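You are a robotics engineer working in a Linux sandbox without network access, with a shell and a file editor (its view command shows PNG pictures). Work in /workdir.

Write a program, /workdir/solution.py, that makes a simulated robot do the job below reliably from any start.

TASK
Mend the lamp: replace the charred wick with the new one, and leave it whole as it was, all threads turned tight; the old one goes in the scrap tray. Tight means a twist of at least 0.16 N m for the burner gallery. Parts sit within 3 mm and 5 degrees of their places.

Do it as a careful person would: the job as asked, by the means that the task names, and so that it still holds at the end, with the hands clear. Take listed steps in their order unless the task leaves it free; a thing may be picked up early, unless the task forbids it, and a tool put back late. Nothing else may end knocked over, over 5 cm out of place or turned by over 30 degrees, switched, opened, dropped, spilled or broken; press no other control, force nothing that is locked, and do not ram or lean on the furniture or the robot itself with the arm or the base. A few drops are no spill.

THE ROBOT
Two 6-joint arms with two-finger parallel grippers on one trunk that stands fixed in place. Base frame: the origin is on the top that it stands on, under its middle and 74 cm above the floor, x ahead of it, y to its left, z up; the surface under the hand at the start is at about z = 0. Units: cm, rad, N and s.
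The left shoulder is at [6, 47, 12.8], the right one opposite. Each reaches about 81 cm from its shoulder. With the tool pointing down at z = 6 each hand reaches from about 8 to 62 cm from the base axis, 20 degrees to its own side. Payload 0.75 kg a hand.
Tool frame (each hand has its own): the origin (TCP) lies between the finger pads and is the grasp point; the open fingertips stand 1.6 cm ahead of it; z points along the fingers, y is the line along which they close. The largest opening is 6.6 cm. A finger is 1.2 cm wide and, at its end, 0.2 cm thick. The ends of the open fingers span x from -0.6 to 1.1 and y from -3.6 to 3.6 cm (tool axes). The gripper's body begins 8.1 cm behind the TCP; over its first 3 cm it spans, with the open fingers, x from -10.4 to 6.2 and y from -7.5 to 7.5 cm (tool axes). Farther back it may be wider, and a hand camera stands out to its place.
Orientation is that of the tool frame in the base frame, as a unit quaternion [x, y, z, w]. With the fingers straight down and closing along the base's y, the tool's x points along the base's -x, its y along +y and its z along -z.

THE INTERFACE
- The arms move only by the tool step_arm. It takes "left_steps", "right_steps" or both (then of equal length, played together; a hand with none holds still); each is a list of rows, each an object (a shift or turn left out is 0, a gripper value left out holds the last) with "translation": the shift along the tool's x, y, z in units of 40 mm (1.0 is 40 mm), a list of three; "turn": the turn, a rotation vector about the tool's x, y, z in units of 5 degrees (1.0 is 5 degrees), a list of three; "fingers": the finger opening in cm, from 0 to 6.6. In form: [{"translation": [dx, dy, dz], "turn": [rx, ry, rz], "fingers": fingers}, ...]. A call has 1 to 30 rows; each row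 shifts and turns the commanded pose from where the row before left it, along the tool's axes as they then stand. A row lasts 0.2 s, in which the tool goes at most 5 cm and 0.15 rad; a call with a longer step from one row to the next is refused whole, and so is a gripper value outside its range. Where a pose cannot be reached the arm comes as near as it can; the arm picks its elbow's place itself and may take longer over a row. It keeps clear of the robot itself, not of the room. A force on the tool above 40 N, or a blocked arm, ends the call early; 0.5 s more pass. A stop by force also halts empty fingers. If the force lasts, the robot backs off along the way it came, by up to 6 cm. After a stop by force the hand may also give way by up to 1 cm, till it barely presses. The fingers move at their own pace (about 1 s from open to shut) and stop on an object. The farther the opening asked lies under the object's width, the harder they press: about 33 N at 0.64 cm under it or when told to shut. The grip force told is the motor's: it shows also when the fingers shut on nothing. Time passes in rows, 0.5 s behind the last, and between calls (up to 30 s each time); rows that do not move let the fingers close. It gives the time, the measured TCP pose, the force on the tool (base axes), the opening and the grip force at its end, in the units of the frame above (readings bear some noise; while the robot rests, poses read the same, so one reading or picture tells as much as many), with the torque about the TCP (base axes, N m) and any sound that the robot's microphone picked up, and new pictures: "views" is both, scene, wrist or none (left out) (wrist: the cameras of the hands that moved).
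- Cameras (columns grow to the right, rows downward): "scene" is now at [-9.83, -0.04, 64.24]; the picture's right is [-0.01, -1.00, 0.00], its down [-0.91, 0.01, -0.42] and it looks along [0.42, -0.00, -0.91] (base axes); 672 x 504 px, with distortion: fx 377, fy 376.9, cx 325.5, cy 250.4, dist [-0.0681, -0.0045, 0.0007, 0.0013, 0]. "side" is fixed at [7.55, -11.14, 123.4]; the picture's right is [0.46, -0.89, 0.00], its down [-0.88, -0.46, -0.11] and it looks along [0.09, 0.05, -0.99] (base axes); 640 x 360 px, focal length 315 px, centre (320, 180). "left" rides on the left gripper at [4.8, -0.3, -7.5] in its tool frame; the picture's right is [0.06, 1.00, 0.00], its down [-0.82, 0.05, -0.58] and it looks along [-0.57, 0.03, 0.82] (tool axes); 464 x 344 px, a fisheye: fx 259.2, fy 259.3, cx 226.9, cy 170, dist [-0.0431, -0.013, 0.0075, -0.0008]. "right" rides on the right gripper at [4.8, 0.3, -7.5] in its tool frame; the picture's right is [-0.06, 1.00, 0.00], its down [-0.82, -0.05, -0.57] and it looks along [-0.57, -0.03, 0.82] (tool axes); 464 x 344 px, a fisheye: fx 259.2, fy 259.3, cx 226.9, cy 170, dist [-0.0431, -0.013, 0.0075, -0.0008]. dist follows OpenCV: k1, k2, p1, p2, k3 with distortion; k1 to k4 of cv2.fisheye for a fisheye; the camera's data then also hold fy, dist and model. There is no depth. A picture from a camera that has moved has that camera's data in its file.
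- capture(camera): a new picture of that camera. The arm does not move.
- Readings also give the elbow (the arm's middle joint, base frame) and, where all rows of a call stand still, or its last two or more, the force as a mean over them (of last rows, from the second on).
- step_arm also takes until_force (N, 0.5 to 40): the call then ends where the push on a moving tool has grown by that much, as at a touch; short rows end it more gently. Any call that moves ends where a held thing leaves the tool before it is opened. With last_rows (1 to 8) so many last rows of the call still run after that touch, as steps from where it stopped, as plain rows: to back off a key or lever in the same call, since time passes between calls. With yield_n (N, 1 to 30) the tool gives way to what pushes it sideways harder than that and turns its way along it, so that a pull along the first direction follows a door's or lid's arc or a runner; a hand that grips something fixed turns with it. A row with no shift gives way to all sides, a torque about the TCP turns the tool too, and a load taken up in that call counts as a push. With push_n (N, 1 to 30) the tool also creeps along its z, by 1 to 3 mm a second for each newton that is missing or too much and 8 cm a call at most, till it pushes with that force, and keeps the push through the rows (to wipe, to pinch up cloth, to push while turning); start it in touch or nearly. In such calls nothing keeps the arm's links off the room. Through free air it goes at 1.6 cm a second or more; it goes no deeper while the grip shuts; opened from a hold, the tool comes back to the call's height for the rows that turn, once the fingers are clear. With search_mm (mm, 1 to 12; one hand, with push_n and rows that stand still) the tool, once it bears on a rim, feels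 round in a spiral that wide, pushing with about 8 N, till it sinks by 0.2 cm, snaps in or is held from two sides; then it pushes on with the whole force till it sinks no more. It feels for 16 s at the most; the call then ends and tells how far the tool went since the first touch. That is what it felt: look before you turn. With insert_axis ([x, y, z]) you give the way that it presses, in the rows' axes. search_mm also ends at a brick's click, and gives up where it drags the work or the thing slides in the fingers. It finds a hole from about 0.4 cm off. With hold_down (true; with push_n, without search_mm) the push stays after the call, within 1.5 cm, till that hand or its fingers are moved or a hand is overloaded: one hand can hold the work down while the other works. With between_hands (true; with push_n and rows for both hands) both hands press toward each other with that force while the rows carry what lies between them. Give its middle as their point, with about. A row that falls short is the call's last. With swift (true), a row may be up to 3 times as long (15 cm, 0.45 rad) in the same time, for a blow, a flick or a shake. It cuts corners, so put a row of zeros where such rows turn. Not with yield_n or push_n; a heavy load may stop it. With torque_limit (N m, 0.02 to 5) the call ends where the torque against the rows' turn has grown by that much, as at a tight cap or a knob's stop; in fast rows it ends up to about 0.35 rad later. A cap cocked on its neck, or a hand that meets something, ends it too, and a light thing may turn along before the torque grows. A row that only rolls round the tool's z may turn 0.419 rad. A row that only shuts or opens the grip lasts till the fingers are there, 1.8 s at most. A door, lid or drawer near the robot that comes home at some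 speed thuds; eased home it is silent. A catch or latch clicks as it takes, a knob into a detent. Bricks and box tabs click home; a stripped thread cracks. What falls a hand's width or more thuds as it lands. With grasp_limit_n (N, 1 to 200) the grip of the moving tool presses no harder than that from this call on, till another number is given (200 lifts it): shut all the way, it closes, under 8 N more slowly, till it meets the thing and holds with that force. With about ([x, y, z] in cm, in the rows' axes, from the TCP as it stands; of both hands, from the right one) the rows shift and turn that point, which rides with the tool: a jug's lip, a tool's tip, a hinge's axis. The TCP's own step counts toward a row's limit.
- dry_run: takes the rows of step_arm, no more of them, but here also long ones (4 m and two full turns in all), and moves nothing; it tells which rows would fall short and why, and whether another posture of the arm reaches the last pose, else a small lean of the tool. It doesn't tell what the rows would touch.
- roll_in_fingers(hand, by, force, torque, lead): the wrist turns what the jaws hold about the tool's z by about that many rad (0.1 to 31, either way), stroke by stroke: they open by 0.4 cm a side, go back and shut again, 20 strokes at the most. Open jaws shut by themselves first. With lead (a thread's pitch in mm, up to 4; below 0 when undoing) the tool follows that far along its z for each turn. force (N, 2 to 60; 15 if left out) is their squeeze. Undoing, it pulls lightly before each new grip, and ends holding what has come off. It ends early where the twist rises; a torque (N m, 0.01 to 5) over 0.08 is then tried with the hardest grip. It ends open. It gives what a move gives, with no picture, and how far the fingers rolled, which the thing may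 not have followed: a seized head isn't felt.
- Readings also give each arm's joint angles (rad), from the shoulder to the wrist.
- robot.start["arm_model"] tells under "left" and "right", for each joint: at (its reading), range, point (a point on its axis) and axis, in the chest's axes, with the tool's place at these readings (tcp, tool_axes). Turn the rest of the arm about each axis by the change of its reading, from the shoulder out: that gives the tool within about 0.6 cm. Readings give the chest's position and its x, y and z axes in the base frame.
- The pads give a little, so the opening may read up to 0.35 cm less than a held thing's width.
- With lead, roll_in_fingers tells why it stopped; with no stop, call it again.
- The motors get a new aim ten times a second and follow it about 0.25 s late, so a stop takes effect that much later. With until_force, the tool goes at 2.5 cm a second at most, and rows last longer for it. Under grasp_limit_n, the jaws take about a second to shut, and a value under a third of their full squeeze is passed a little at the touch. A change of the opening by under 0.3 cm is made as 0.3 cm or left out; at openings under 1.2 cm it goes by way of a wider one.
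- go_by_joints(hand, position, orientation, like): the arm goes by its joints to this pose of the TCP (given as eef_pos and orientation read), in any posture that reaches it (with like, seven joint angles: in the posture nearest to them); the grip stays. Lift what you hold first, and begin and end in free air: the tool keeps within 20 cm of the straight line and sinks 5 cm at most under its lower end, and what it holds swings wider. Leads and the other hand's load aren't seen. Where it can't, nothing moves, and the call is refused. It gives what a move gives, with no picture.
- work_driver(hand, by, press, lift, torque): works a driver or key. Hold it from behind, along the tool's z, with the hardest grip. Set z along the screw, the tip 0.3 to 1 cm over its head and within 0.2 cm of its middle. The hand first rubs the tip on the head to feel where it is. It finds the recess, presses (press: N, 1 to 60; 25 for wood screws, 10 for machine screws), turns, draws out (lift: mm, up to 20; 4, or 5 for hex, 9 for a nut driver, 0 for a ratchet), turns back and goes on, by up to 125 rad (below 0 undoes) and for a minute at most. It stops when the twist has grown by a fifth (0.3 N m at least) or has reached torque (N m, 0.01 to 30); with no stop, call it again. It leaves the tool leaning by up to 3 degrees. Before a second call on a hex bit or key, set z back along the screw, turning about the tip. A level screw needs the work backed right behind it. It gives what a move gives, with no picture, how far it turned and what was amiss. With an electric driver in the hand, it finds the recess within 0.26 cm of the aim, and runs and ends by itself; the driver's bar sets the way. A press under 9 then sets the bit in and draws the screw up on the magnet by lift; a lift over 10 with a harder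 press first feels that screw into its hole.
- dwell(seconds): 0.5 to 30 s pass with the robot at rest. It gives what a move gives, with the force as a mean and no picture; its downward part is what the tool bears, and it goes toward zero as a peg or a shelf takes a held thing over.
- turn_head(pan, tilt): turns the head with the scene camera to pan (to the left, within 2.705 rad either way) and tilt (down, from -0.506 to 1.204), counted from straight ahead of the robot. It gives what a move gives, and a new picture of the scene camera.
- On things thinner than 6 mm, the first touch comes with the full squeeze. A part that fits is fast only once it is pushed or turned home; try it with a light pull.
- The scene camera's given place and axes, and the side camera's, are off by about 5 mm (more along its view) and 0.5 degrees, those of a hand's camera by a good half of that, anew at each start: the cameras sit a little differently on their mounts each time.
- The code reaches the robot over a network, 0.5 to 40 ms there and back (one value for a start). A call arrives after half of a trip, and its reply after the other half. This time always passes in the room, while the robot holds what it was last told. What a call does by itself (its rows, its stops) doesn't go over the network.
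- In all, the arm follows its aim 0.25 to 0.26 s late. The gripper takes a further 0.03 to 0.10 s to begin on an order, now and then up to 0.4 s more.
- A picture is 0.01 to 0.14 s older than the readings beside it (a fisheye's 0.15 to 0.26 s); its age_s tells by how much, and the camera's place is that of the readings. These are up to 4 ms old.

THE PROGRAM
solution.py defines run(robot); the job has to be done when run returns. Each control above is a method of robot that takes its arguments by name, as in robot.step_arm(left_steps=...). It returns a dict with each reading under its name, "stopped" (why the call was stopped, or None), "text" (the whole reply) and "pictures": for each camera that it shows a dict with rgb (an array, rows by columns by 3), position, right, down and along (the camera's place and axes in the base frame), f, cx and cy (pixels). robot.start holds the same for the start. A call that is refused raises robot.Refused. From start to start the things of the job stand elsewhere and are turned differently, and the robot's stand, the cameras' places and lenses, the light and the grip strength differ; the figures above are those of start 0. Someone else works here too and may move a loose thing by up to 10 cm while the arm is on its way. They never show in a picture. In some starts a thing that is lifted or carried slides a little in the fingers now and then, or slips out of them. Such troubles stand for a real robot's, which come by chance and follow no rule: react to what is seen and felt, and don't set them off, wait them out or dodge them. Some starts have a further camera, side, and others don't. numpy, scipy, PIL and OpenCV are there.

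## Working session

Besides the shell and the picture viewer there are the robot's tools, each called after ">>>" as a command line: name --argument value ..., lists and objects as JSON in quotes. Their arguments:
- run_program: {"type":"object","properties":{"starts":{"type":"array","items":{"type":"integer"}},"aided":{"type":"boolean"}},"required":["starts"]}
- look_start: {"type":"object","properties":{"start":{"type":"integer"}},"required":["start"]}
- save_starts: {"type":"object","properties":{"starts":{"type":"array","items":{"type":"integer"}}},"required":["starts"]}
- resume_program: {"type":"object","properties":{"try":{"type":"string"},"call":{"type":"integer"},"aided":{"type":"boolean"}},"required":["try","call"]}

Start 0 reads:
t: 0.0
left_eef_pos: [39.65, 46.91, 30.38]
left_orientation: [0.001, 1.0, 0.001, -0.011]
left_contact_force: [0.2, -0.4, -0.5]
left_torque: [-0.01, -0.03, -0.01]
left_gripper_width: 6.6
left_finger_force: 0.1
left_joint angles: [0.003, -0.031, 0.0, 1.354, -0.002, 1.841, 0.002]
left_elbow: [10.99, 47.01, 43.01]
right_eef_pos: [28.27, -21.32, 30.87]
right_orientation: [-0.002, 1.0, -0.007, -0.006]
right_contact_force: [-0.5, 0.3, -1.4]
right_torque: [0.03, -0.03, -0.05]
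right_gripper_width: 6.6
right_finger_force: 0.0
right_joint angles: [0.855, -0.017, 0.0, 1.319, 0.002, 1.857, 0.852]
right_elbow: [9.59, -42.9, 42.89]
chest position: [0.01, -0.02, 12.8]
chest axes: [[1.0, 0.0, 0.0], [0.0, 1.0, 0.0], [0.0, 0.0, 1.0]]
head pan, tilt: [-0.007, 1.141]
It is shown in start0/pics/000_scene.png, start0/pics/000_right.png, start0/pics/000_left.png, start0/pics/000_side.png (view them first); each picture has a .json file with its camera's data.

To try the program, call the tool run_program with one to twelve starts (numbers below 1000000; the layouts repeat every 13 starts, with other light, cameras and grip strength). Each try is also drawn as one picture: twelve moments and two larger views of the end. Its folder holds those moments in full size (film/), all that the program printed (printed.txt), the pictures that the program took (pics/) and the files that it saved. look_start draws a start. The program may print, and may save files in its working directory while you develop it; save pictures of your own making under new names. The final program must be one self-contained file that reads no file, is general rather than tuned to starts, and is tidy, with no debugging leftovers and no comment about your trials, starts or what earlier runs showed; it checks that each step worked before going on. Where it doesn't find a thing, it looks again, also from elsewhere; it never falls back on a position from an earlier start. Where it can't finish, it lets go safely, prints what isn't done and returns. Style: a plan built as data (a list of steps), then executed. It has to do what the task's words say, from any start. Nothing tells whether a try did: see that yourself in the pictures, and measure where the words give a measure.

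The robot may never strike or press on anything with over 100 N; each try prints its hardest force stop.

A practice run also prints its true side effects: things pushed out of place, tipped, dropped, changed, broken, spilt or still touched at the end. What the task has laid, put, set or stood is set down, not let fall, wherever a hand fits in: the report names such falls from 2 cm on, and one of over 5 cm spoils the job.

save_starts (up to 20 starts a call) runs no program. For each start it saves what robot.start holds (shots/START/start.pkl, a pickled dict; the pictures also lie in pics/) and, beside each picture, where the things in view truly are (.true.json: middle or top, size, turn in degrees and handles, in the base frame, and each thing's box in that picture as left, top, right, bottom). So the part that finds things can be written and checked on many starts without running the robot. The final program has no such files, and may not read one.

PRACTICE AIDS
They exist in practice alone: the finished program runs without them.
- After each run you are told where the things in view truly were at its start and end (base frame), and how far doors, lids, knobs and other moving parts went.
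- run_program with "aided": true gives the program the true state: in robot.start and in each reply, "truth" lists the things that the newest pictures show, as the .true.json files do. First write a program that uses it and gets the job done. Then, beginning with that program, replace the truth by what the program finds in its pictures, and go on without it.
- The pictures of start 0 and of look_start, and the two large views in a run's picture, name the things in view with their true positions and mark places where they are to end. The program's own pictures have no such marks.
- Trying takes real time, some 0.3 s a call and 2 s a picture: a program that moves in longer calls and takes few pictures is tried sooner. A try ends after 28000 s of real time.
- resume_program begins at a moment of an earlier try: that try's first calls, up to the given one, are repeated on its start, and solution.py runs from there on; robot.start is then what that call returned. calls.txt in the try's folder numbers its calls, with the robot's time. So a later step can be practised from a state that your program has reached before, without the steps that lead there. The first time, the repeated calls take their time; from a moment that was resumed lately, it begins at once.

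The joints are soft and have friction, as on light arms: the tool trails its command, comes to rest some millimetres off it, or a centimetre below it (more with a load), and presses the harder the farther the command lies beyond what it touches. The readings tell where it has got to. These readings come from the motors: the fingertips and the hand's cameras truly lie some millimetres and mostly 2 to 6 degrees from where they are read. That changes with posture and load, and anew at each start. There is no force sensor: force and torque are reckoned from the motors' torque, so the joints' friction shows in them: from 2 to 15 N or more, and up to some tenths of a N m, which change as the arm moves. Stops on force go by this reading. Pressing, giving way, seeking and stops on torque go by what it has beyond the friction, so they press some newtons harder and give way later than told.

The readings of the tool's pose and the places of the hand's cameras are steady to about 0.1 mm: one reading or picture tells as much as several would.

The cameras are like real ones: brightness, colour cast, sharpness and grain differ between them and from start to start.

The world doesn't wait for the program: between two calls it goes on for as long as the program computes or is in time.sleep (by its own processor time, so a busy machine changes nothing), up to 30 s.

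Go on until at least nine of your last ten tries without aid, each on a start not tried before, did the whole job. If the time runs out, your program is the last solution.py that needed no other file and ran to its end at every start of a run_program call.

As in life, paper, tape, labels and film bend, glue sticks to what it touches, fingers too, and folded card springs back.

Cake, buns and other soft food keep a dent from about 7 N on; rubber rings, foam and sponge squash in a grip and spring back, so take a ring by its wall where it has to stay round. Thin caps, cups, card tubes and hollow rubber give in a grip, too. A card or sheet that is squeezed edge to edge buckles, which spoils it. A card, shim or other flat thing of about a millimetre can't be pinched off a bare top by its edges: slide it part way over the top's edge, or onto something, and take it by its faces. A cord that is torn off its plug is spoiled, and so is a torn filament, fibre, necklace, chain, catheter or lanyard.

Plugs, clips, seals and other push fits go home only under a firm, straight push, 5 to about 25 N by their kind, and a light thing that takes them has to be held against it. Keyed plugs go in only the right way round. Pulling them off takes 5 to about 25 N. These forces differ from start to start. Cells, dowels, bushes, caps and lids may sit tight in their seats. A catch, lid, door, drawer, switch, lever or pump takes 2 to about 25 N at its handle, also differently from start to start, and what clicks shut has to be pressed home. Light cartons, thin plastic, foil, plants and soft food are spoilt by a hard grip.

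```bash
cd /workdir; ls -laR . | head -50; cat start0/pics/*.json; nproc; free -g; python3 -c "import sys, numpy, scipy, cv2; print(sys.version, numpy.__version__, scipy.__version__, cv2.__version__)"
```

```text
.:
total 16
drwxr-xr-x  4 agent agent 4096 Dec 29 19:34 .
drwxr-xr-x 22 root  root  4096 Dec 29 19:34 ..
drwxr-xr-x  2 agent agent 4096 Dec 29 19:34 pics
drwxr-xr-x  3 agent agent 4096 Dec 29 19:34 start0

./pics:
total 8
drwxr-xr-x 2 agent agent 4096 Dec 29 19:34 .
drwxr-xr-x 4 agent agent 4096 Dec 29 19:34 ..

./start0:
total 12
drwxr-xr-x 3 agent agent 4096 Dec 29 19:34 .
drwxr-xr-x 4 agent agent 4096 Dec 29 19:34 ..
drwxr-xr-x 2 agent agent 4096 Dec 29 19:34 pics

./start0/pics:
total 1184
drwxr-xr-x 2 agent agent   4096 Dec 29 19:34 .
drwxr-xr-x 3 agent agent   4096 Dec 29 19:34 ..
-rw-r--r-- 1 agent agent    272 Jan  1  1970 000_left.json
-rw-r--r-- 1 agent agent 208663 Jan  1  1970 000_left.png
-rw-r--r-- 1 agent agent    275 Jan  1  1970 000_right.json
-rw-r--r-- 1 agent agent 245942 Jan  1  1970 000_right.png
-rw-r--r-- 1 agent agent    272 Jan  1  1970 000_scene.json
-rw-r--r-- 1 agent agent 396389 Jan  1  1970 000_scene.png
-rw-r--r-- 1 agent agent    193 Jan  1  1970 000_side.json
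-rw-r--r-- 1 agent agent 329626 Jan  1  1970 000_side.png
{"position": [35.09, 46.56, 37.98], "right": [-0.0598, 0.9982, 0.0038], "down": [0.8281, 0.0475, 0.5586], "along": [0.5574, 0.0365, -0.8294], "f": 259.2, "cx": 226.9, "cy": 170.0, "fy": 259.3, "dist": [-0.0431, -0.013, 0.0075, -0.0008], "model": "fisheye", "age_s": 0.217}{"position": [23.61, -20.89, 38.43], "right": [0.0542, 0.9984, -0.0128], "down": [0.8238, -0.0374, 0.5658], "along": [0.5644, -0.0412, -0.8244], "f": 259.2, "cx": 226.9, "cy": 170.0, "fy": 259.3, "dist": [-0.0431, -0.013, 0.0075, -0.0008], "model": "fisheye", "age_s": 0.186}{"position": [-9.83, -0.04, 64.24], "right": [-0.0076, -1.0, 0.0], "down": [-0.9091, 0.0069, -0.4165], "along": [0.4165, -0.0032, -0.9091], "f": 377.0, "cx": 325.5, "cy": 250.4, "fy": 376.9, "dist": [-0.0681, -0.0045, 0.0007, 0.0013, 0], "model": "radial", "age_s": 0.117}{"position": [7.55, -11.14, 123.4], "right": [0.4616, -0.8871, 0.0], "down": [-0.882, -0.459, -0.1064], "along": [0.0944, 0.0491, -0.9943], "f": 315.2, "cx": 320.0, "cy": 180.0, "age_s": 0.094}2
               total        used        free      shared  buff/cache   available
Mem:               3           0           3           0           0           3
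Swap:              0           0           0
3.13.15 (main, Aug  5 2026, 12:25:43) [GCC 15.3.0] 2.3.5 1.16.1 4.12.0
```

View /workdir/start0/pics/000_scene.png

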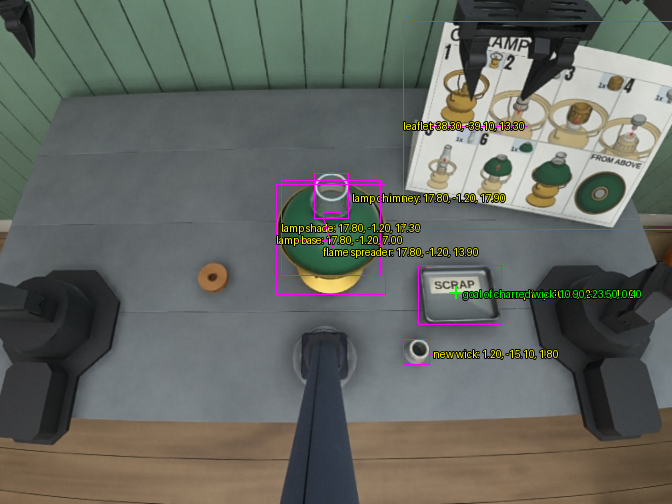

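View /workdir/start0/pics/000_right.png

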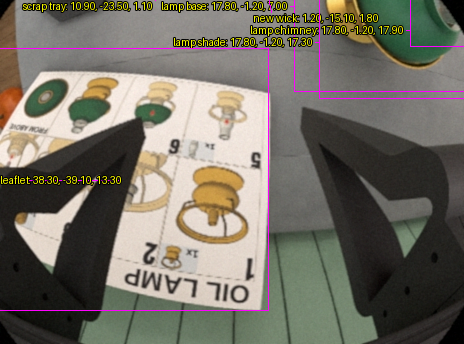

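View /workdir/start0/pics/000_left.png

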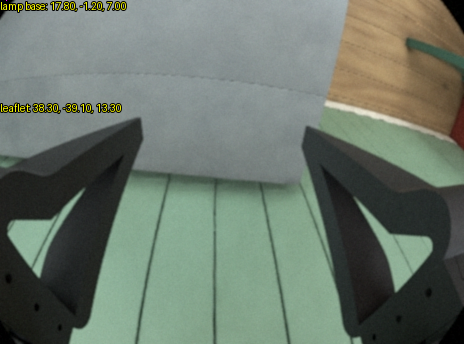

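View /workdir/start0/pics/000_side.png

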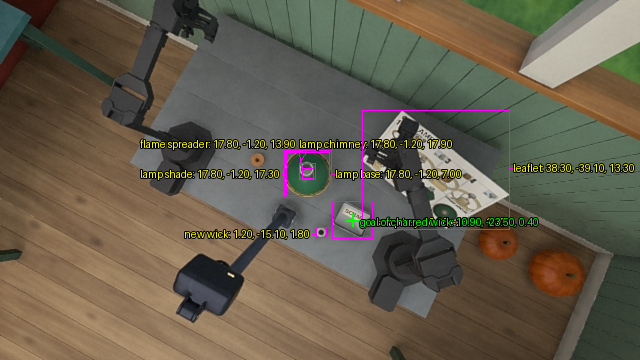

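>>> save_starts --starts '[0,1,2,3,4,5,6,7,8,9,10,11,12]'

```text
shots/0: start.pkl, pics/000_scene.true.json, pics/000_right.true.json, pics/000_left.true.json, pics/000_side.true.json
shots/1: start.pkl, pics/000_scene.true.json, pics/000_right.true.json, pics/000_left.true.json, pics/000_side.true.json
shots/2: start.pkl, pics/000_scene.true.json, pics/000_right.true.json, pics/000_left.true.json, pics/000_side.true.json
shots/3: start.pkl, pics/000_scene.true.json, pics/000_right.true.json, pics/000_left.true.json, pics/000_side.true.json
shots/4: start.pkl, pics/000_scene.true.json, pics/000_right.true.json, pics/000_left.true.json, pics/000_side.true.json
shots/5: start.pkl, pics/000_scene.true.json, pics/000_right.true.json, pics/000_left.true.json, pics/000_side.true.json
shots/6: start.pkl, pics/000_scene.true.json, pics/000_right.true.json, pics/000_left.true.json, pics/000_side.true.json
shots/7: start.pkl, pics/000_scene.true.json, pics/000_right.true.json, pics/000_left.true.json, pics/000_side.true.json
shots/8: start.pkl, pics/000_scene.true.json, pics/000_right.true.json, pics/000_left.true.json, pics/000_side.true.json
shots/9: start.pkl, pics/000_scene.true.json, pics/000_right.true.json, pics/000_left.true.json, pics/000_side.true.json
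shots/10: start.pkl, pics/000_scene.true.json, pics/000_right.true.json, pics/000_left.true.json, pics/000_side.true.json
shots/11: start.pkl, pics/000_scene.true.json, pics/000_right.true.json, pics/000_left.true.json, pics/000_side.true.json
shots/12: start.pkl, pics/000_scene.true.json, pics/000_right.true.json, pics/000_left.true.json, pics/000_side.true.json
```

```bash
cd /workdir; ls shots/0 shots/0/pics; cat shots/0/pics/000_scene.true.json; echo; python3 -c "
import pickle
d=pickle.load(open('shots/0/start.pkl','rb'))
for k,v in d.items():
    if k=='pictures':
        for c,p in v.items(): print(c,{a:(b.shape if hasattr(b,'shape') else b) for a,b in p.items()})
    else: print(k,repr(v))
"
```

```text
shots/0:
pics
start.pkl

shots/0/pics:
000_left.json
000_left.png
000_left.true.json
000_right.json
000_right.png
000_right.true.json
000_scene.json
000_scene.png
000_scene.true.json
000_side.json
000_side.png
000_side.true.json
{"time_s": 0.0, "things": [{"name": "lamp base", "centre": [17.8, -1.2, 7.0], "size": [16.5, 16.5, 14.0], "yaw": -109.0, "tilt": 0, "foot_top_z": [0.0, 14.0], "box": [276, 184, 385, 294]}, {"name": "new wick", "centre": [1.2, -15.1, 1.8], "size": [3.9, 3.7, 3.6], "yaw": -102.0, "tilt": 0, "foot_top_z": [0.0, 3.6], "box": [403, 339, 429, 364]}, {"name": "lamp chimney", "centre": [17.8, -1.2, 17.9], "size": [5.9, 5.9, 13.5], "yaw": -109.0, "tilt": 0, "foot_top_z": [11.2, 24.7], "box": [314, 173, 348, 218]}, {"name": "lamp shade", "centre": [17.8, -1.2, 17.3], "size": [15.2, 15.2, 8.2], "yaw": -109.0, "tilt": 0, "foot_top_z": [13.2, 21.4], "box": [281, 180, 380, 275]}, {"name": "flame spreader", "centre": [17.8, -1.2, 13.9], "size": [3.6, 3.6, 3.3], "yaw": -109.0, "tilt": 0, "foot_top_z": [12.2, 15.5], "box": [323, 212, 341, 218]}, {"name":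 "scrap", "top": [10.9, -23.5, 0.4], "size": [12.4, 9.4], "yaw": -89.0}, {"name": "leaflet", "centre": [38.3, -39.1, 13.3], "size": [42.0, 19.3, 26.5], "yaw": -102.0, "tilt": 0, "foot_top_z": [0.0, 26.5], "box": [403, 21, 693, 229]}, {"name": "scrap tray", "centre": [10.9, -23.5, 1.1], "size": [13.0, 10.0, 2.2], "yaw": -89.0, "tilt": 0, "foot_top_z": [0.0, 2.2], "box": [418, 265, 501, 324]}]}
stopped None
text 't: 0.0\nleft_eef_pos: [39.65, 46.91, 30.38]\nleft_orientation: [0.001, 1.0, 0.001, -0.011]\nleft_contact_force: [0.2, -0.4, -0.5]\nleft_torque: [-0.01, -0.03, -0.01]\nleft_gripper_width: 6.6\nleft_finger_force: 0.1\nleft_joint angles: [0.003, -0.031, 0.0, 1.354, -0.002, 1.841, 0.002]\nleft_elbow: [10.99, 47.01, 43.01]\nright_eef_pos: [28.27, -21.32, 30.87]\nright_orientation: [-0.002, 1.0, -0.007, -0.006]\nright_contact_force: [-0.5, 0.3, -1.4]\nright_torque: [0.03, -0.03, -0.05]\nright_gripper_width: 6.6\nright_finger_force: 0.0\nright_joint angles: [0.855, -0.017, 0.0, 1.319, 0.002, 1.857, 0.852]\nright_elbow: [9.59, -42.9, 42.89]\nchest position: [0.01, -0.02, 12.8]\nchest axes: [[1.0, 0.0, 0.0], [0.0, 1.0, 0.0], [0.0, 0.0, 1.0]]\nhead pan, tilt: [-0.007, 1.141]'
t 0.0
left_eef_pos [39.65, 46.91, 30.38]
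left_orientation [0.001, 1.0, 0.001, -0.011]
left_contact_force [0.2, -0.4, -0.5]
left_torque [-0.01, -0.03, -0.01]
left_gripper_width 6.6
left_finger_force 0.1
left_joint angles [0.003, -0.031, 0.0, 1.354, -0.002, 1.841, 0.002]
left_elbow [10.99, 47.01, 43.01]
right_eef_pos [28.27, -21.32, 30.87]
right_orientation [-0.002, 1.0, -0.007, -0.006]
right_contact_force [-0.5, 0.3, -1.4]
right_torque [0.03, -0.03, -0.05]
right_gripper_width 6.6
right_finger_force 0.0
right_joint angles [0.855, -0.017, 0.0, 1.319, 0.002, 1.857, 0.852]
right_elbow [9.59, -42.9, 42.89]
chest position [0.01, -0.02, 12.8]
chest axes [[1.0, 0.0, 0.0], [0.0, 1.0, 0.0], [0.0, 0.0, 1.0]]
head pan, tilt [-0.007, 1.141]
scene {'position': (3,), 'right': (3,), 'down': (3,), 'along': (3,), 'f': 377.0, 'cx': 325.5, 'cy': 250.4, 'fy': 376.9, 'dist': (5,), 'model': 'radial', 'age_s': 0.117, 'rgb': (504, 672, 3)}
right {'position': (3,), 'right': (3,), 'down': (3,), 'along': (3,), 'f': 259.2, 'cx': 226.9, 'cy': 170.0, 'fy': 259.3, 'dist': (4,), 'model': 'fisheye', 'age_s': 0.186, 'rgb': (344, 464, 3)}
left {'position': (3,), 'right': (3,), 'down': (3,), 'along': (3,), 'f': 259.2, 'cx': 226.9, 'cy': 170.0, 'fy': 259.3, 'dist': (4,), 'model': 'fisheye', 'age_s': 0.217, 'rgb': (344, 464, 3)}
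side {'position': (3,), 'right': (3,), 'down': (3,), 'along': (3,), 'f': 315.2, 'cx': 320.0, 'cy': 180.0, 'age_s': 0.094, 'rgb': (360, 640, 3)}
arm_model {'left': {'at': [0.00419, -0.03176, 0.0, 1.35403, -0.00175, 1.84062, 0.00122], 'range': [[-3.05433, 3.05433], [-1.81514, 1.22173], [0.0, 0.0], [0.03491, 3.10669], [-3.05433, 3.05433], [-1.8326, 2.19911], [-3.05433, 3.05433]], 'point': [[6.0, 47.0, -4.8], [6.0, 47.0, 0.0], [6.0, 47.0, 0.0], [11.0, 46.98, 30.18], [30.38, 46.9, 35.1], [40.07, 46.86, 37.56], [39.85, 46.88, 27.09]], 'axis': [[0.0, 0.0, -1.0], [0.0041, 1.0, 0.0], [0.0, 0.0, 0.0], [0.0041, 1.0, 0.0], [-0.9692, 0.004, -0.2461], [0.0037, 1.0, 0.0017], [0.0212, -0.0018, 0.9998]], 'slides': [False, False, False, False, False, False, False], 'tcp': [39.66, 46.9, 17.59], 'tool_axes': [[-0.9998, 0.0016, 0.0204], [0.0016, 1.0, 0.0018], [-0.0204, 0.0018, -0.9998]]}, 'right': {'at': [0.85556, -0.0171, 0.0, 1.31964, 0.00122, 1.85755, 0.8512], 'range': [[-3.05433, 3.05433], [-1.81514, 1.22173], [0.0, 0.0], [0.03491, 3.10669], [-3.05433, 3.05433], [-1.8326, 2.19911], [-3.05433, 3.05433]], 'point': [[6.0, -47.0, -4.8], [6.0, -47.0, 0.0], [6.0, -47.0, 0.0], [9.57, -42.89, 30.1], [22.21, -28.33, 35.4], [28.54, -21.05, 38.05], [28.4, -21.19, 27.58]], 'axis': [[0.0, 0.0, 1.0], [-0.755, 0.6558, 0.0], [0.0, 0.0, 0.0], [-0.755, 0.6558, 0.0], [0.6323, 0.728, 0.2651], [-0.7552, 0.6555, 0.0012], [-0.013, -0.0132, -0.9998]], 'slides': [False, False, False, False, False, False, False], 'tcp': [28.28, -21.32, 18.08], 'tool_axes': [[-0.9999, -0.0038, 0.0123], [-0.004, 0.9999, -0.0131], [-0.0122, -0.0132, -0.9998]]}}
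```

```bash
cd /workdir; python3 -c "
import json
for s in range(13):
    print('---',s)
    seen={}
    for c in ['scene','side','left','right']:
        try: d=json.load(open(f'shots/{s}/pics/000_{c}.true.json'))
        except Exception as e: print('no',c); continue
        for t in (d if isinstance(d,list) else d.get('things',d)):
            if isinstance(t,dict): seen.setdefault(t.get('name'),{k:v for k,v in t.items() if k not in('box','name')})
    for k,v in seen.items(): print(k,v)
"
```

```text
--- 0
lamp base {'centre': [17.8, -1.2, 7.0], 'size': [16.5, 16.5, 14.0], 'yaw': -109.0, 'tilt': 0, 'foot_top_z': [0.0, 14.0]}
new wick {'centre': [1.2, -15.1, 1.8], 'size': [3.9, 3.7, 3.6], 'yaw': -102.0, 'tilt': 0, 'foot_top_z': [0.0, 3.6]}
lamp chimney {'centre': [17.8, -1.2, 17.9], 'size': [5.9, 5.9, 13.5], 'yaw': -109.0, 'tilt': 0, 'foot_top_z': [11.2, 24.7]}
lamp shade {'centre': [17.8, -1.2, 17.3], 'size': [15.2, 15.2, 8.2], 'yaw': -109.0, 'tilt': 0, 'foot_top_z': [13.2, 21.4]}
flame spreader {'centre': [17.8, -1.2, 13.9], 'size': [3.6, 3.6, 3.3], 'yaw': -109.0, 'tilt': 0, 'foot_top_z': [12.2, 15.5]}
scrap {'top': [10.9, -23.5, 0.4], 'size': [12.4, 9.4], 'yaw': -89.0}
leaflet {'centre': [38.3, -39.1, 13.3], 'size': [42.0, 19.3, 26.5], 'yaw': -102.0, 'tilt': 0, 'foot_top_z': [0.0, 26.5]}
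scrap tray {'centre': [10.9, -23.5, 1.1], 'size': [13.0, 10.0, 2.2], 'yaw': -89.0, 'tilt': 0, 'foot_top_z': [0.0, 2.2]}
--- 1
lamp base {'centre': [17.1, -6.9, 7.0], 'size': [16.5, 16.5, 14.0], 'yaw': -99.0, 'tilt': 0, 'foot_top_z': [0.0, 14.0]}
new wick {'centre': [-2.1, -18.0, 1.8], 'size': [3.9, 3.7, 3.6], 'yaw': -76.0, 'tilt': 0, 'foot_top_z': [0.0, 3.6]}
lamp chimney {'centre': [17.1, -6.9, 17.9], 'size': [5.9, 5.9, 13.5], 'yaw': -99.0, 'tilt': 0, 'foot_top_z': [11.2, 24.7]}
lamp shade {'centre': [17.1, -6.9, 17.3], 'size': [15.2, 15.2, 8.2], 'yaw': -99.0, 'tilt': 0, 'foot_top_z': [13.2, 21.4]}
flame spreader {'centre': [17.1, -6.9, 13.9], 'size': [3.6, 3.6, 3.3], 'yaw': -99.0, 'tilt': 0, 'foot_top_z': [12.2, 15.5]}
scrap {'top': [21.6, -27.3, 0.4], 'size': [12.4, 9.4], 'yaw': -114.0}
leaflet {'centre': [45.0, -33.7, 13.3], 'size': [42.0, 19.3, 26.5], 'yaw': -78.0, 'tilt': 0, 'foot_top_z': [0.0, 26.5]}
scrap tray {'centre': [21.6, -27.3, 1.1], 'size': [13.0, 10.0, 2.2], 'yaw': -114.0, 'tilt': 0, 'foot_top_z': [0.0, 2.2]}
--- 2
lamp base {'centre': [18.0, -8.8, 7.0], 'size': [16.5, 16.5, 14.0], 'yaw': -88.0, 'tilt': 0, 'foot_top_z': [0.0, 14.0]}
new wick {'centre': [4.2, -13.9, 1.8], 'size': [3.9, 3.7, 3.6], 'yaw': -99.0, 'tilt': 0, 'foot_top_z': [0.0, 3.6]}
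lamp chimney {'centre': [18.0, -8.8, 17.9], 'size': [5.9, 5.9, 13.5], 'yaw': -88.0, 'tilt': 0, 'foot_top_z': [11.2, 24.7]}
lamp shade {'centre': [18.0, -8.8, 17.3], 'size': [15.2, 15.2, 8.2], 'yaw': -88.0, 'tilt': 0, 'foot_top_z': [13.2, 21.4]}
flame spreader {'centre': [18.0, -8.8, 13.9], 'size': [3.6, 3.6, 3.3], 'yaw': -88.0, 'tilt': 0, 'foot_top_z': [12.2, 15.5]}
scrap {'top': [14.4, -28.4, 0.4], 'size': [12.4, 9.4], 'yaw': -76.0}
leaflet {'centre': [50.6, -39.8, 13.3], 'size': [42.0, 19.3, 26.5], 'yaw': -91.0, 'tilt': 0, 'foot_top_z': [0.0, 26.5]}
scrap tray {'centre': [14.4, -28.4, 1.1], 'size': [13.0, 10.0, 2.2], 'yaw': -76.0, 'tilt': 0, 'foot_top_z': [0.0, 2.2]}
--- 3
lamp base {'centre': [19.1, -0.7, 7.0], 'size': [16.5, 16.5, 14.0], 'yaw': -73.0, 'tilt': 0, 'foot_top_z': [0.0, 14.0]}
new wick {'centre': [1.4, -8.6, 1.8], 'size': [3.9, 3.7, 3.6], 'yaw': -101.0, 'tilt': 0, 'foot_top_z': [0.0, 3.6]}
lamp chimney {'centre': [19.1, -0.7, 17.9], 'size': [5.9, 5.9, 13.5], 'yaw': -73.0, 'tilt': 0, 'foot_top_z': [11.2, 24.7]}
lamp shade {'centre': [19.1, -0.7, 17.3], 'size': [15.2, 15.2, 8.2], 'yaw': -73.0, 'tilt': 0, 'foot_top_z': [13.2, 21.4]}
burner gallery {'centre': [19.1, -0.7, 11.2], 'size': [5.8, 5.8, 4.0], 'yaw': -73.0, 'tilt': 0, 'foot_top_z': [9.2, 13.2]}
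flame spreader {'centre': [19.1, -0.7, 13.9], 'size': [3.6, 3.6, 3.3], 'yaw': -73.0, 'tilt': 0, 'foot_top_z': [12.2, 15.5]}
scrap {'top': [12.9, -20.6, 0.4], 'size': [12.4, 9.4], 'yaw': -107.0}
leaflet {'centre': [39.9, -39.5, 13.3], 'size': [42.0, 19.3, 26.5], 'yaw': -87.0, 'tilt': 0, 'foot_top_z': [0.0, 26.5]}
scrap tray {'centre': [12.9, -20.6, 1.1], 'size': [13.0, 10.0, 2.2], 'yaw': -107.0, 'tilt': 0, 'foot_top_z': [0.0, 2.2]}
wooden holder {'centre': [13.3, 26.4, 0.8], 'size': [5.2, 5.2, 1.6], 'yaw': -114.0, 'tilt': 0, 'foot_top_z': [0.0, 1.6]}
--- 4
lamp base {'centre': [17.7, 0.9, 7.0], 'size': [16.5, 16.5, 14.0], 'yaw': -81.0, 'tilt': 0, 'foot_top_z': [0.0, 14.0]}
new wick {'centre': [2.1, -14.4, 1.8], 'size': [3.9, 3.7, 3.6], 'yaw': -80.0, 'tilt': 0, 'foot_top_z': [0.0, 3.6]}
lamp chimney {'centre': [17.7, 0.9, 17.9], 'size': [5.9, 5.9, 13.5], 'yaw': -81.0, 'tilt': 0, 'foot_top_z': [11.2, 24.7]}
lamp shade {'centre': [17.7, 0.9, 17.3], 'size': [15.2, 15.2, 8.2], 'yaw': -81.0, 'tilt': 0, 'foot_top_z': [13.2, 21.4]}
burner gallery {'centre': [17.7, 0.9, 11.2], 'size': [5.8, 5.8, 4.0], 'yaw': -81.0, 'tilt': 0, 'foot_top_z': [9.2, 13.2]}
flame spreader {'centre': [17.7, 0.9, 13.9], 'size': [3.6, 3.6, 3.3], 'yaw': -81.0, 'tilt': 0, 'foot_top_z': [12.2, 15.5]}
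scrap {'top': [21.6, -20.9, 0.4], 'size': [12.4, 9.4], 'yaw': -111.0}
leaflet {'centre': [43.4, -36.0, 13.3], 'size': [42.0, 19.3, 26.5], 'yaw': -90.0, 'tilt': 0, 'foot_top_z': [0.0, 26.5]}
scrap tray {'centre': [21.6, -20.9, 1.1], 'size': [13.0, 10.0, 2.2], 'yaw': -111.0, 'tilt': 0, 'foot_top_z': [0.0, 2.2]}
wooden holder {'centre': [15.3, 20.1, 0.8], 'size': [5.2, 5.2, 1.6], 'yaw': -70.0, 'tilt': 0, 'foot_top_z': [0.0, 1.6]}
--- 5
lamp base {'centre': [16.0, 3.3, 7.0], 'size': [16.5, 16.5, 14.0], 'yaw': -95.0, 'tilt': 0, 'foot_top_z': [0.0, 14.0]}
new wick {'centre': [0.8, -15.4, 1.8], 'size': [3.9, 3.7, 3.6], 'yaw': -84.0, 'tilt': 0, 'foot_top_z': [0.0, 3.6]}
lamp chimney {'centre': [16.0, 3.3, 17.9], 'size': [5.9, 5.9, 13.5], 'yaw': -95.0, 'tilt': 0, 'foot_top_z': [11.2, 24.7]}
lamp shade {'centre': [16.0, 3.3, 17.3], 'size': [15.2, 15.2, 8.2], 'yaw': -95.0, 'tilt': 0, 'foot_top_z': [13.2, 21.4]}
burner gallery {'centre': [16.0, 3.3, 11.2], 'size': [5.8, 5.8, 4.0], 'yaw': -95.0, 'tilt': 0, 'foot_top_z': [9.2, 13.2]}
flame spreader {'centre': [16.0, 3.3, 13.9], 'size': [3.6, 3.6, 3.3], 'yaw': -95.0, 'tilt': 0, 'foot_top_z': [12.2, 15.5]}
scrap {'top': [14.1, -19.5, 0.4], 'size': [12.4, 9.4], 'yaw': -61.0}
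scrap tray {'centre': [14.1, -19.5, 1.1], 'size': [13.0, 10.0, 2.2], 'yaw': -61.0, 'tilt': 0, 'foot_top_z': [0.0, 2.2]}
leaflet {'centre': [39.4, -35.1, 13.3], 'size': [42.0, 19.3, 26.5], 'yaw': -103.0, 'tilt': 0, 'foot_top_z': [0.0, 26.5]}
wooden holder {'centre': [16.4, 31.2, 0.8], 'size': [5.2, 5.2, 1.6], 'yaw': -94.0, 'tilt': 0, 'foot_top_z': [0.0, 1.6]}
--- 6
lamp base {'centre': [16.2, -2.9, 7.0], 'size': [16.5, 16.5, 14.0], 'yaw': -82.0, 'tilt': 0, 'foot_top_z': [0.0, 14.0]}
new wick {'centre': [-3.1, -12.8, 1.8], 'size': [3.9, 3.7, 3.6], 'yaw': -106.0, 'tilt': 0, 'foot_top_z': [0.0, 3.6]}
lamp chimney {'centre': [16.2, -2.9, 17.9], 'size': [5.9, 5.9, 13.5], 'yaw': -82.0, 'tilt': 0, 'foot_top_z': [11.2, 24.7]}
lamp shade {'centre': [16.2, -2.9, 17.3], 'size': [15.2, 15.2, 8.2], 'yaw': -82.0, 'tilt': 0, 'foot_top_z': [13.2, 21.4]}
burner gallery {'centre': [16.2, -2.9, 11.2], 'size': [5.8, 5.8, 4.0], 'yaw': -82.0, 'tilt': 0, 'foot_top_z': [9.2, 13.2]}
flame spreader {'centre': [16.2, -2.9, 13.9], 'size': [3.6, 3.6, 3.3], 'yaw': -82.0, 'tilt': 0, 'foot_top_z': [12.2, 15.5]}
scrap {'top': [12.3, -20.6, 0.4], 'size': [12.4, 9.4], 'yaw': -91.0}
leaflet {'centre': [40.1, -37.0, 13.3], 'size': [42.0, 19.3, 26.5], 'yaw': -71.0, 'tilt': 0, 'foot_top_z': [0.0, 26.5]}
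scrap tray {'centre': [12.3, -20.6, 1.1], 'size': [13.0, 10.0, 2.2], 'yaw': -91.0, 'tilt': 0, 'foot_top_z': [0.0, 2.2]}
wooden holder {'centre': [12.5, 26.7, 0.8], 'size': [5.2, 5.2, 1.6], 'yaw': -71.0, 'tilt': 0, 'foot_top_z': [0.0, 1.6]}
--- 7
lamp base {'centre': [16.2, -9.6, 7.0], 'size': [16.5, 16.5, 14.0], 'yaw': -75.0, 'tilt': 0, 'foot_top_z': [0.0, 14.0]}
new wick {'centre': [-3.7, -19.5, 1.8], 'size': [3.9, 3.7, 3.6], 'yaw': -102.0, 'tilt': 0, 'foot_top_z': [0.0, 3.6]}
lamp chimney {'centre': [16.2, -9.6, 17.9], 'size': [5.9, 5.9, 13.5], 'yaw': -75.0, 'tilt': 0, 'foot_top_z': [11.2, 24.7]}
lamp shade {'centre': [16.2, -9.6, 17.3], 'size': [15.2, 15.2, 8.2], 'yaw': -75.0, 'tilt': 0, 'foot_top_z': [13.2, 21.4]}
burner gallery {'centre': [16.2, -9.6, 11.2], 'size': [5.8, 5.8, 4.0], 'yaw': -75.0, 'tilt': 0, 'foot_top_z': [9.2, 13.2]}
flame spreader {'centre': [16.2, -9.6, 13.9], 'size': [3.6, 3.6, 3.3], 'yaw': -75.0, 'tilt': 0, 'foot_top_z': [12.2, 15.5]}
scrap {'top': [12.9, -30.7, 0.4], 'size': [12.4, 9.4], 'yaw': -102.0}
leaflet {'centre': [47.0, -36.1, 13.3], 'size': [42.0, 19.3, 26.5], 'yaw': -81.0, 'tilt': 0, 'foot_top_z': [0.0, 26.5]}
scrap tray {'centre': [12.9, -30.7, 1.1], 'size': [13.0, 10.0, 2.2], 'yaw': -102.0, 'tilt': 0, 'foot_top_z': [0.0, 2.2]}
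--- 8
lamp base {'centre': [17.4, 2.5, 7.0], 'size': [16.5, 16.5, 14.0], 'yaw': -109.0, 'tilt': 0, 'foot_top_z': [0.0, 14.0]}
new wick {'centre': [-2.7, -14.2, 1.8], 'size': [3.9, 3.7, 3.6], 'yaw': -124.0, 'tilt': 0, 'foot_top_z': [0.0, 3.6]}
lamp chimney {'centre': [17.4, 2.5, 17.9], 'size': [5.9, 5.9, 13.5], 'yaw': -109.0, 'tilt': 0, 'foot_top_z': [11.2, 24.7]}
lamp shade {'centre': [17.4, 2.5, 17.3], 'size': [15.2, 15.2, 8.2], 'yaw': -109.0, 'tilt': 0, 'foot_top_z': [13.2, 21.4]}
burner gallery {'centre': [17.4, 2.5, 11.2], 'size': [5.8, 5.8, 4.0], 'yaw': -109.0, 'tilt': 0, 'foot_top_z': [9.2, 13.2]}
flame spreader {'centre': [17.4, 2.5, 13.9], 'size': [3.6, 3.6, 3.3], 'yaw': -109.0, 'tilt': 0, 'foot_top_z': [12.2, 15.5]}
scrap {'top': [19.4, -19.3, 0.4], 'size': [12.4, 9.4], 'yaw': -76.0}
scrap tray {'centre': [19.4, -19.3, 1.1], 'size': [13.0, 10.0, 2.2], 'yaw': -76.0, 'tilt': 0, 'foot_top_z': [0.0, 2.2]}
leaflet {'centre': [40.7, -38.4, 13.3], 'size': [42.0, 19.3, 26.5], 'yaw': -96.0, 'tilt': 0, 'foot_top_z': [0.0, 26.5]}
wooden holder {'centre': [-3.2, 15.0, 0.8], 'size': [5.2, 5.2, 1.6], 'yaw': -65.0, 'tilt': 0, 'foot_top_z': [0.0, 1.6]}
--- 9
lamp base {'centre': [18.7, -0.7, 7.0], 'size': [16.5, 16.5, 14.0], 'yaw': -67.0, 'tilt': 0, 'foot_top_z': [0.0, 14.0]}
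new wick {'centre': [-0.5, -9.8, 1.8], 'size': [3.9, 3.7, 3.6], 'yaw': -117.0, 'tilt': 0, 'foot_top_z': [0.0, 3.6]}
lamp chimney {'centre': [18.7, -0.7, 17.9], 'size': [5.9, 5.9, 13.5], 'yaw': -67.0, 'tilt': 0, 'foot_top_z': [11.2, 24.7]}
lamp shade {'centre': [18.7, -0.7, 17.3], 'size': [15.2, 15.2, 8.2], 'yaw': -67.0, 'tilt': 0, 'foot_top_z': [13.2, 21.4]}
burner gallery {'centre': [18.7, -0.7, 11.2], 'size': [5.8, 5.8, 4.0], 'yaw': -67.0, 'tilt': 0, 'foot_top_z': [9.2, 13.2]}
flame spreader {'centre': [18.7, -0.7, 13.9], 'size': [3.6, 3.6, 3.3], 'yaw': -67.0, 'tilt': 0, 'foot_top_z': [12.2, 15.5]}
scrap {'top': [12.5, -23.3, 0.4], 'size': [12.4, 9.4], 'yaw': -81.0}
leaflet {'centre': [40.4, -39.0, 13.3], 'size': [42.0, 19.3, 26.5], 'yaw': -80.0, 'tilt': 0, 'foot_top_z': [0.0, 26.5]}
scrap tray {'centre': [12.5, -23.3, 1.1], 'size': [13.0, 10.0, 2.2], 'yaw': -81.0, 'tilt': 0, 'foot_top_z': [0.0, 2.2]}
--- 10
lamp base {'centre': [14.4, -5.5, 7.0], 'size': [16.5, 16.5, 14.0], 'yaw': -89.0, 'tilt': 0, 'foot_top_z': [0.0, 14.0]}
new wick {'centre': [-7.4, -9.3, 1.8], 'size': [3.9, 3.7, 3.6], 'yaw': -106.0, 'tilt': 0, 'foot_top_z': [0.0, 3.6]}
lamp chimney {'centre': [14.4, -5.5, 17.9], 'size': [5.9, 5.9, 13.5], 'yaw': -89.0, 'tilt': 0, 'foot_top_z': [11.2, 24.7]}
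lamp shade {'centre': [14.4, -5.5, 17.3], 'size': [15.2, 15.2, 8.2], 'yaw': -89.0, 'tilt': 0, 'foot_top_z': [13.2, 21.4]}
flame spreader {'centre': [14.4, -5.5, 13.9], 'size': [3.6, 3.6, 3.3], 'yaw': -89.0, 'tilt': 0, 'foot_top_z': [12.2, 15.5]}
scrap {'top': [10.9, -26.6, 0.4], 'size': [12.4, 9.4], 'yaw': -98.0}
leaflet {'centre': [37.4, -34.9, 13.3], 'size': [42.0, 19.3, 26.5], 'yaw': -94.0, 'tilt': 0, 'foot_top_z': [0.0, 26.5]}
scrap tray {'centre': [10.9, -26.6, 1.1], 'size': [13.0, 10.0, 2.2], 'yaw': -98.0, 'tilt': 0, 'foot_top_z': [0.0, 2.2]}
--- 11
lamp base {'centre': [16.4, -13.2, 7.0], 'size': [16.5, 16.5, 14.0], 'yaw': -89.0, 'tilt': 0, 'foot_top_z': [0.0, 14.0]}
new wick {'centre': [6.1, -25.1, 1.8], 'size': [3.9, 3.7, 3.6], 'yaw': -91.0, 'tilt': 0, 'foot_top_z': [0.0, 3.6]}
lamp chimney {'centre': [16.4, -13.2, 17.9], 'size': [5.9, 5.9, 13.5], 'yaw': -89.0, 'tilt': 0, 'foot_top_z': [11.2, 24.7]}
lamp shade {'centre': [16.4, -13.2, 17.3], 'size': [15.2, 15.2, 8.2], 'yaw': -89.0, 'tilt': 0, 'foot_top_z': [13.2, 21.4]}
burner gallery {'centre': [16.4, -13.2, 11.2], 'size': [5.8, 5.8, 4.0], 'yaw': -89.0, 'tilt': 0, 'foot_top_z': [9.2, 13.2]}
flame spreader {'centre': [16.4, -13.2, 13.9], 'size': [3.6, 3.6, 3.3], 'yaw': -89.0, 'tilt': 0, 'foot_top_z': [12.2, 15.5]}
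scrap {'top': [19.0, -31.1, 0.4], 'size': [12.4, 9.4], 'yaw': -99.0}
leaflet {'centre': [43.7, -38.0, 13.3], 'size': [42.0, 19.3, 26.5], 'yaw': -94.0, 'tilt': 0, 'foot_top_z': [0.0, 26.5]}
scrap tray {'centre': [19.0, -31.1, 1.1], 'size': [13.0, 10.0, 2.2], 'yaw': -99.0, 'tilt': 0, 'foot_top_z': [0.0, 2.2]}
--- 12
lamp base {'centre': [18.4, 1.1, 7.0], 'size': [16.5, 16.5, 14.0], 'yaw': -67.0, 'tilt': 0, 'foot_top_z': [0.0, 14.0]}
new wick {'centre': [0.6, -18.5, 1.8], 'size': [3.9, 3.7, 3.6], 'yaw': -81.0, 'tilt': 0, 'foot_top_z': [0.0, 3.6]}
lamp chimney {'centre': [18.4, 1.1, 17.9], 'size': [5.9, 5.9, 13.5], 'yaw': -67.0, 'tilt': 0, 'foot_top_z': [11.2, 24.7]}
lamp shade {'centre': [18.4, 1.1, 17.3], 'size': [15.2, 15.2, 8.2], 'yaw': -67.0, 'tilt': 0, 'foot_top_z': [13.2, 21.4]}
burner gallery {'centre': [18.4, 1.1, 11.2], 'size': [5.8, 5.8, 4.0], 'yaw': -67.0, 'tilt': 0, 'foot_top_z': [9.2, 13.2]}
flame spreader {'centre': [18.4, 1.1, 13.9], 'size': [3.6, 3.6, 3.3], 'yaw': -67.0, 'tilt': 0, 'foot_top_z': [12.2, 15.5]}
scrap {'top': [15.1, -20.6, 0.4], 'size': [12.4, 9.4], 'yaw': -64.0}
leaflet {'centre': [37.5, -37.7, 13.3], 'size': [42.0, 19.3, 26.5], 'yaw': -97.0, 'tilt': 0, 'foot_top_z': [0.0, 26.5]}
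scrap tray {'centre': [15.1, -20.6, 1.1], 'size': [13.0, 10.0, 2.2], 'yaw': -64.0, 'tilt': 0, 'foot_top_z': [0.0, 2.2]}
```

```bash
cd /workdir; mkdir -p view; python3 -c "
import cv2, numpy as np
ims=[cv2.imread(f'shots/{s}/pics/000_scene.png') for s in range(13)]
print([i.shape for i in ims])
for k,(a,b) in enumerate([(0,4),(4,8),(8,12)]):
    g=ims[a:b]
    cv2.imwrite(f'view/sc{k}.png',np.vstack([np.hstack(g[:2]),np.hstack(g[2:])]))
im=ims[0][10:240,395:672]
cv2.imwrite('view/leaf0.png',cv2.resize(im,None,fx=4,fy=4,interpolation=cv2.INTER_CUBIC))
"
```

```text
[(504, 672, 3), (504, 672, 3), (504, 672, 3), (504, 672, 3), (504, 672, 3), (504, 672, 3), (504, 672, 3), (504, 672, 3), (504, 672, 3), (504, 672, 3), (504, 672, 3), (504, 672, 3), (504, 672, 3)]
```

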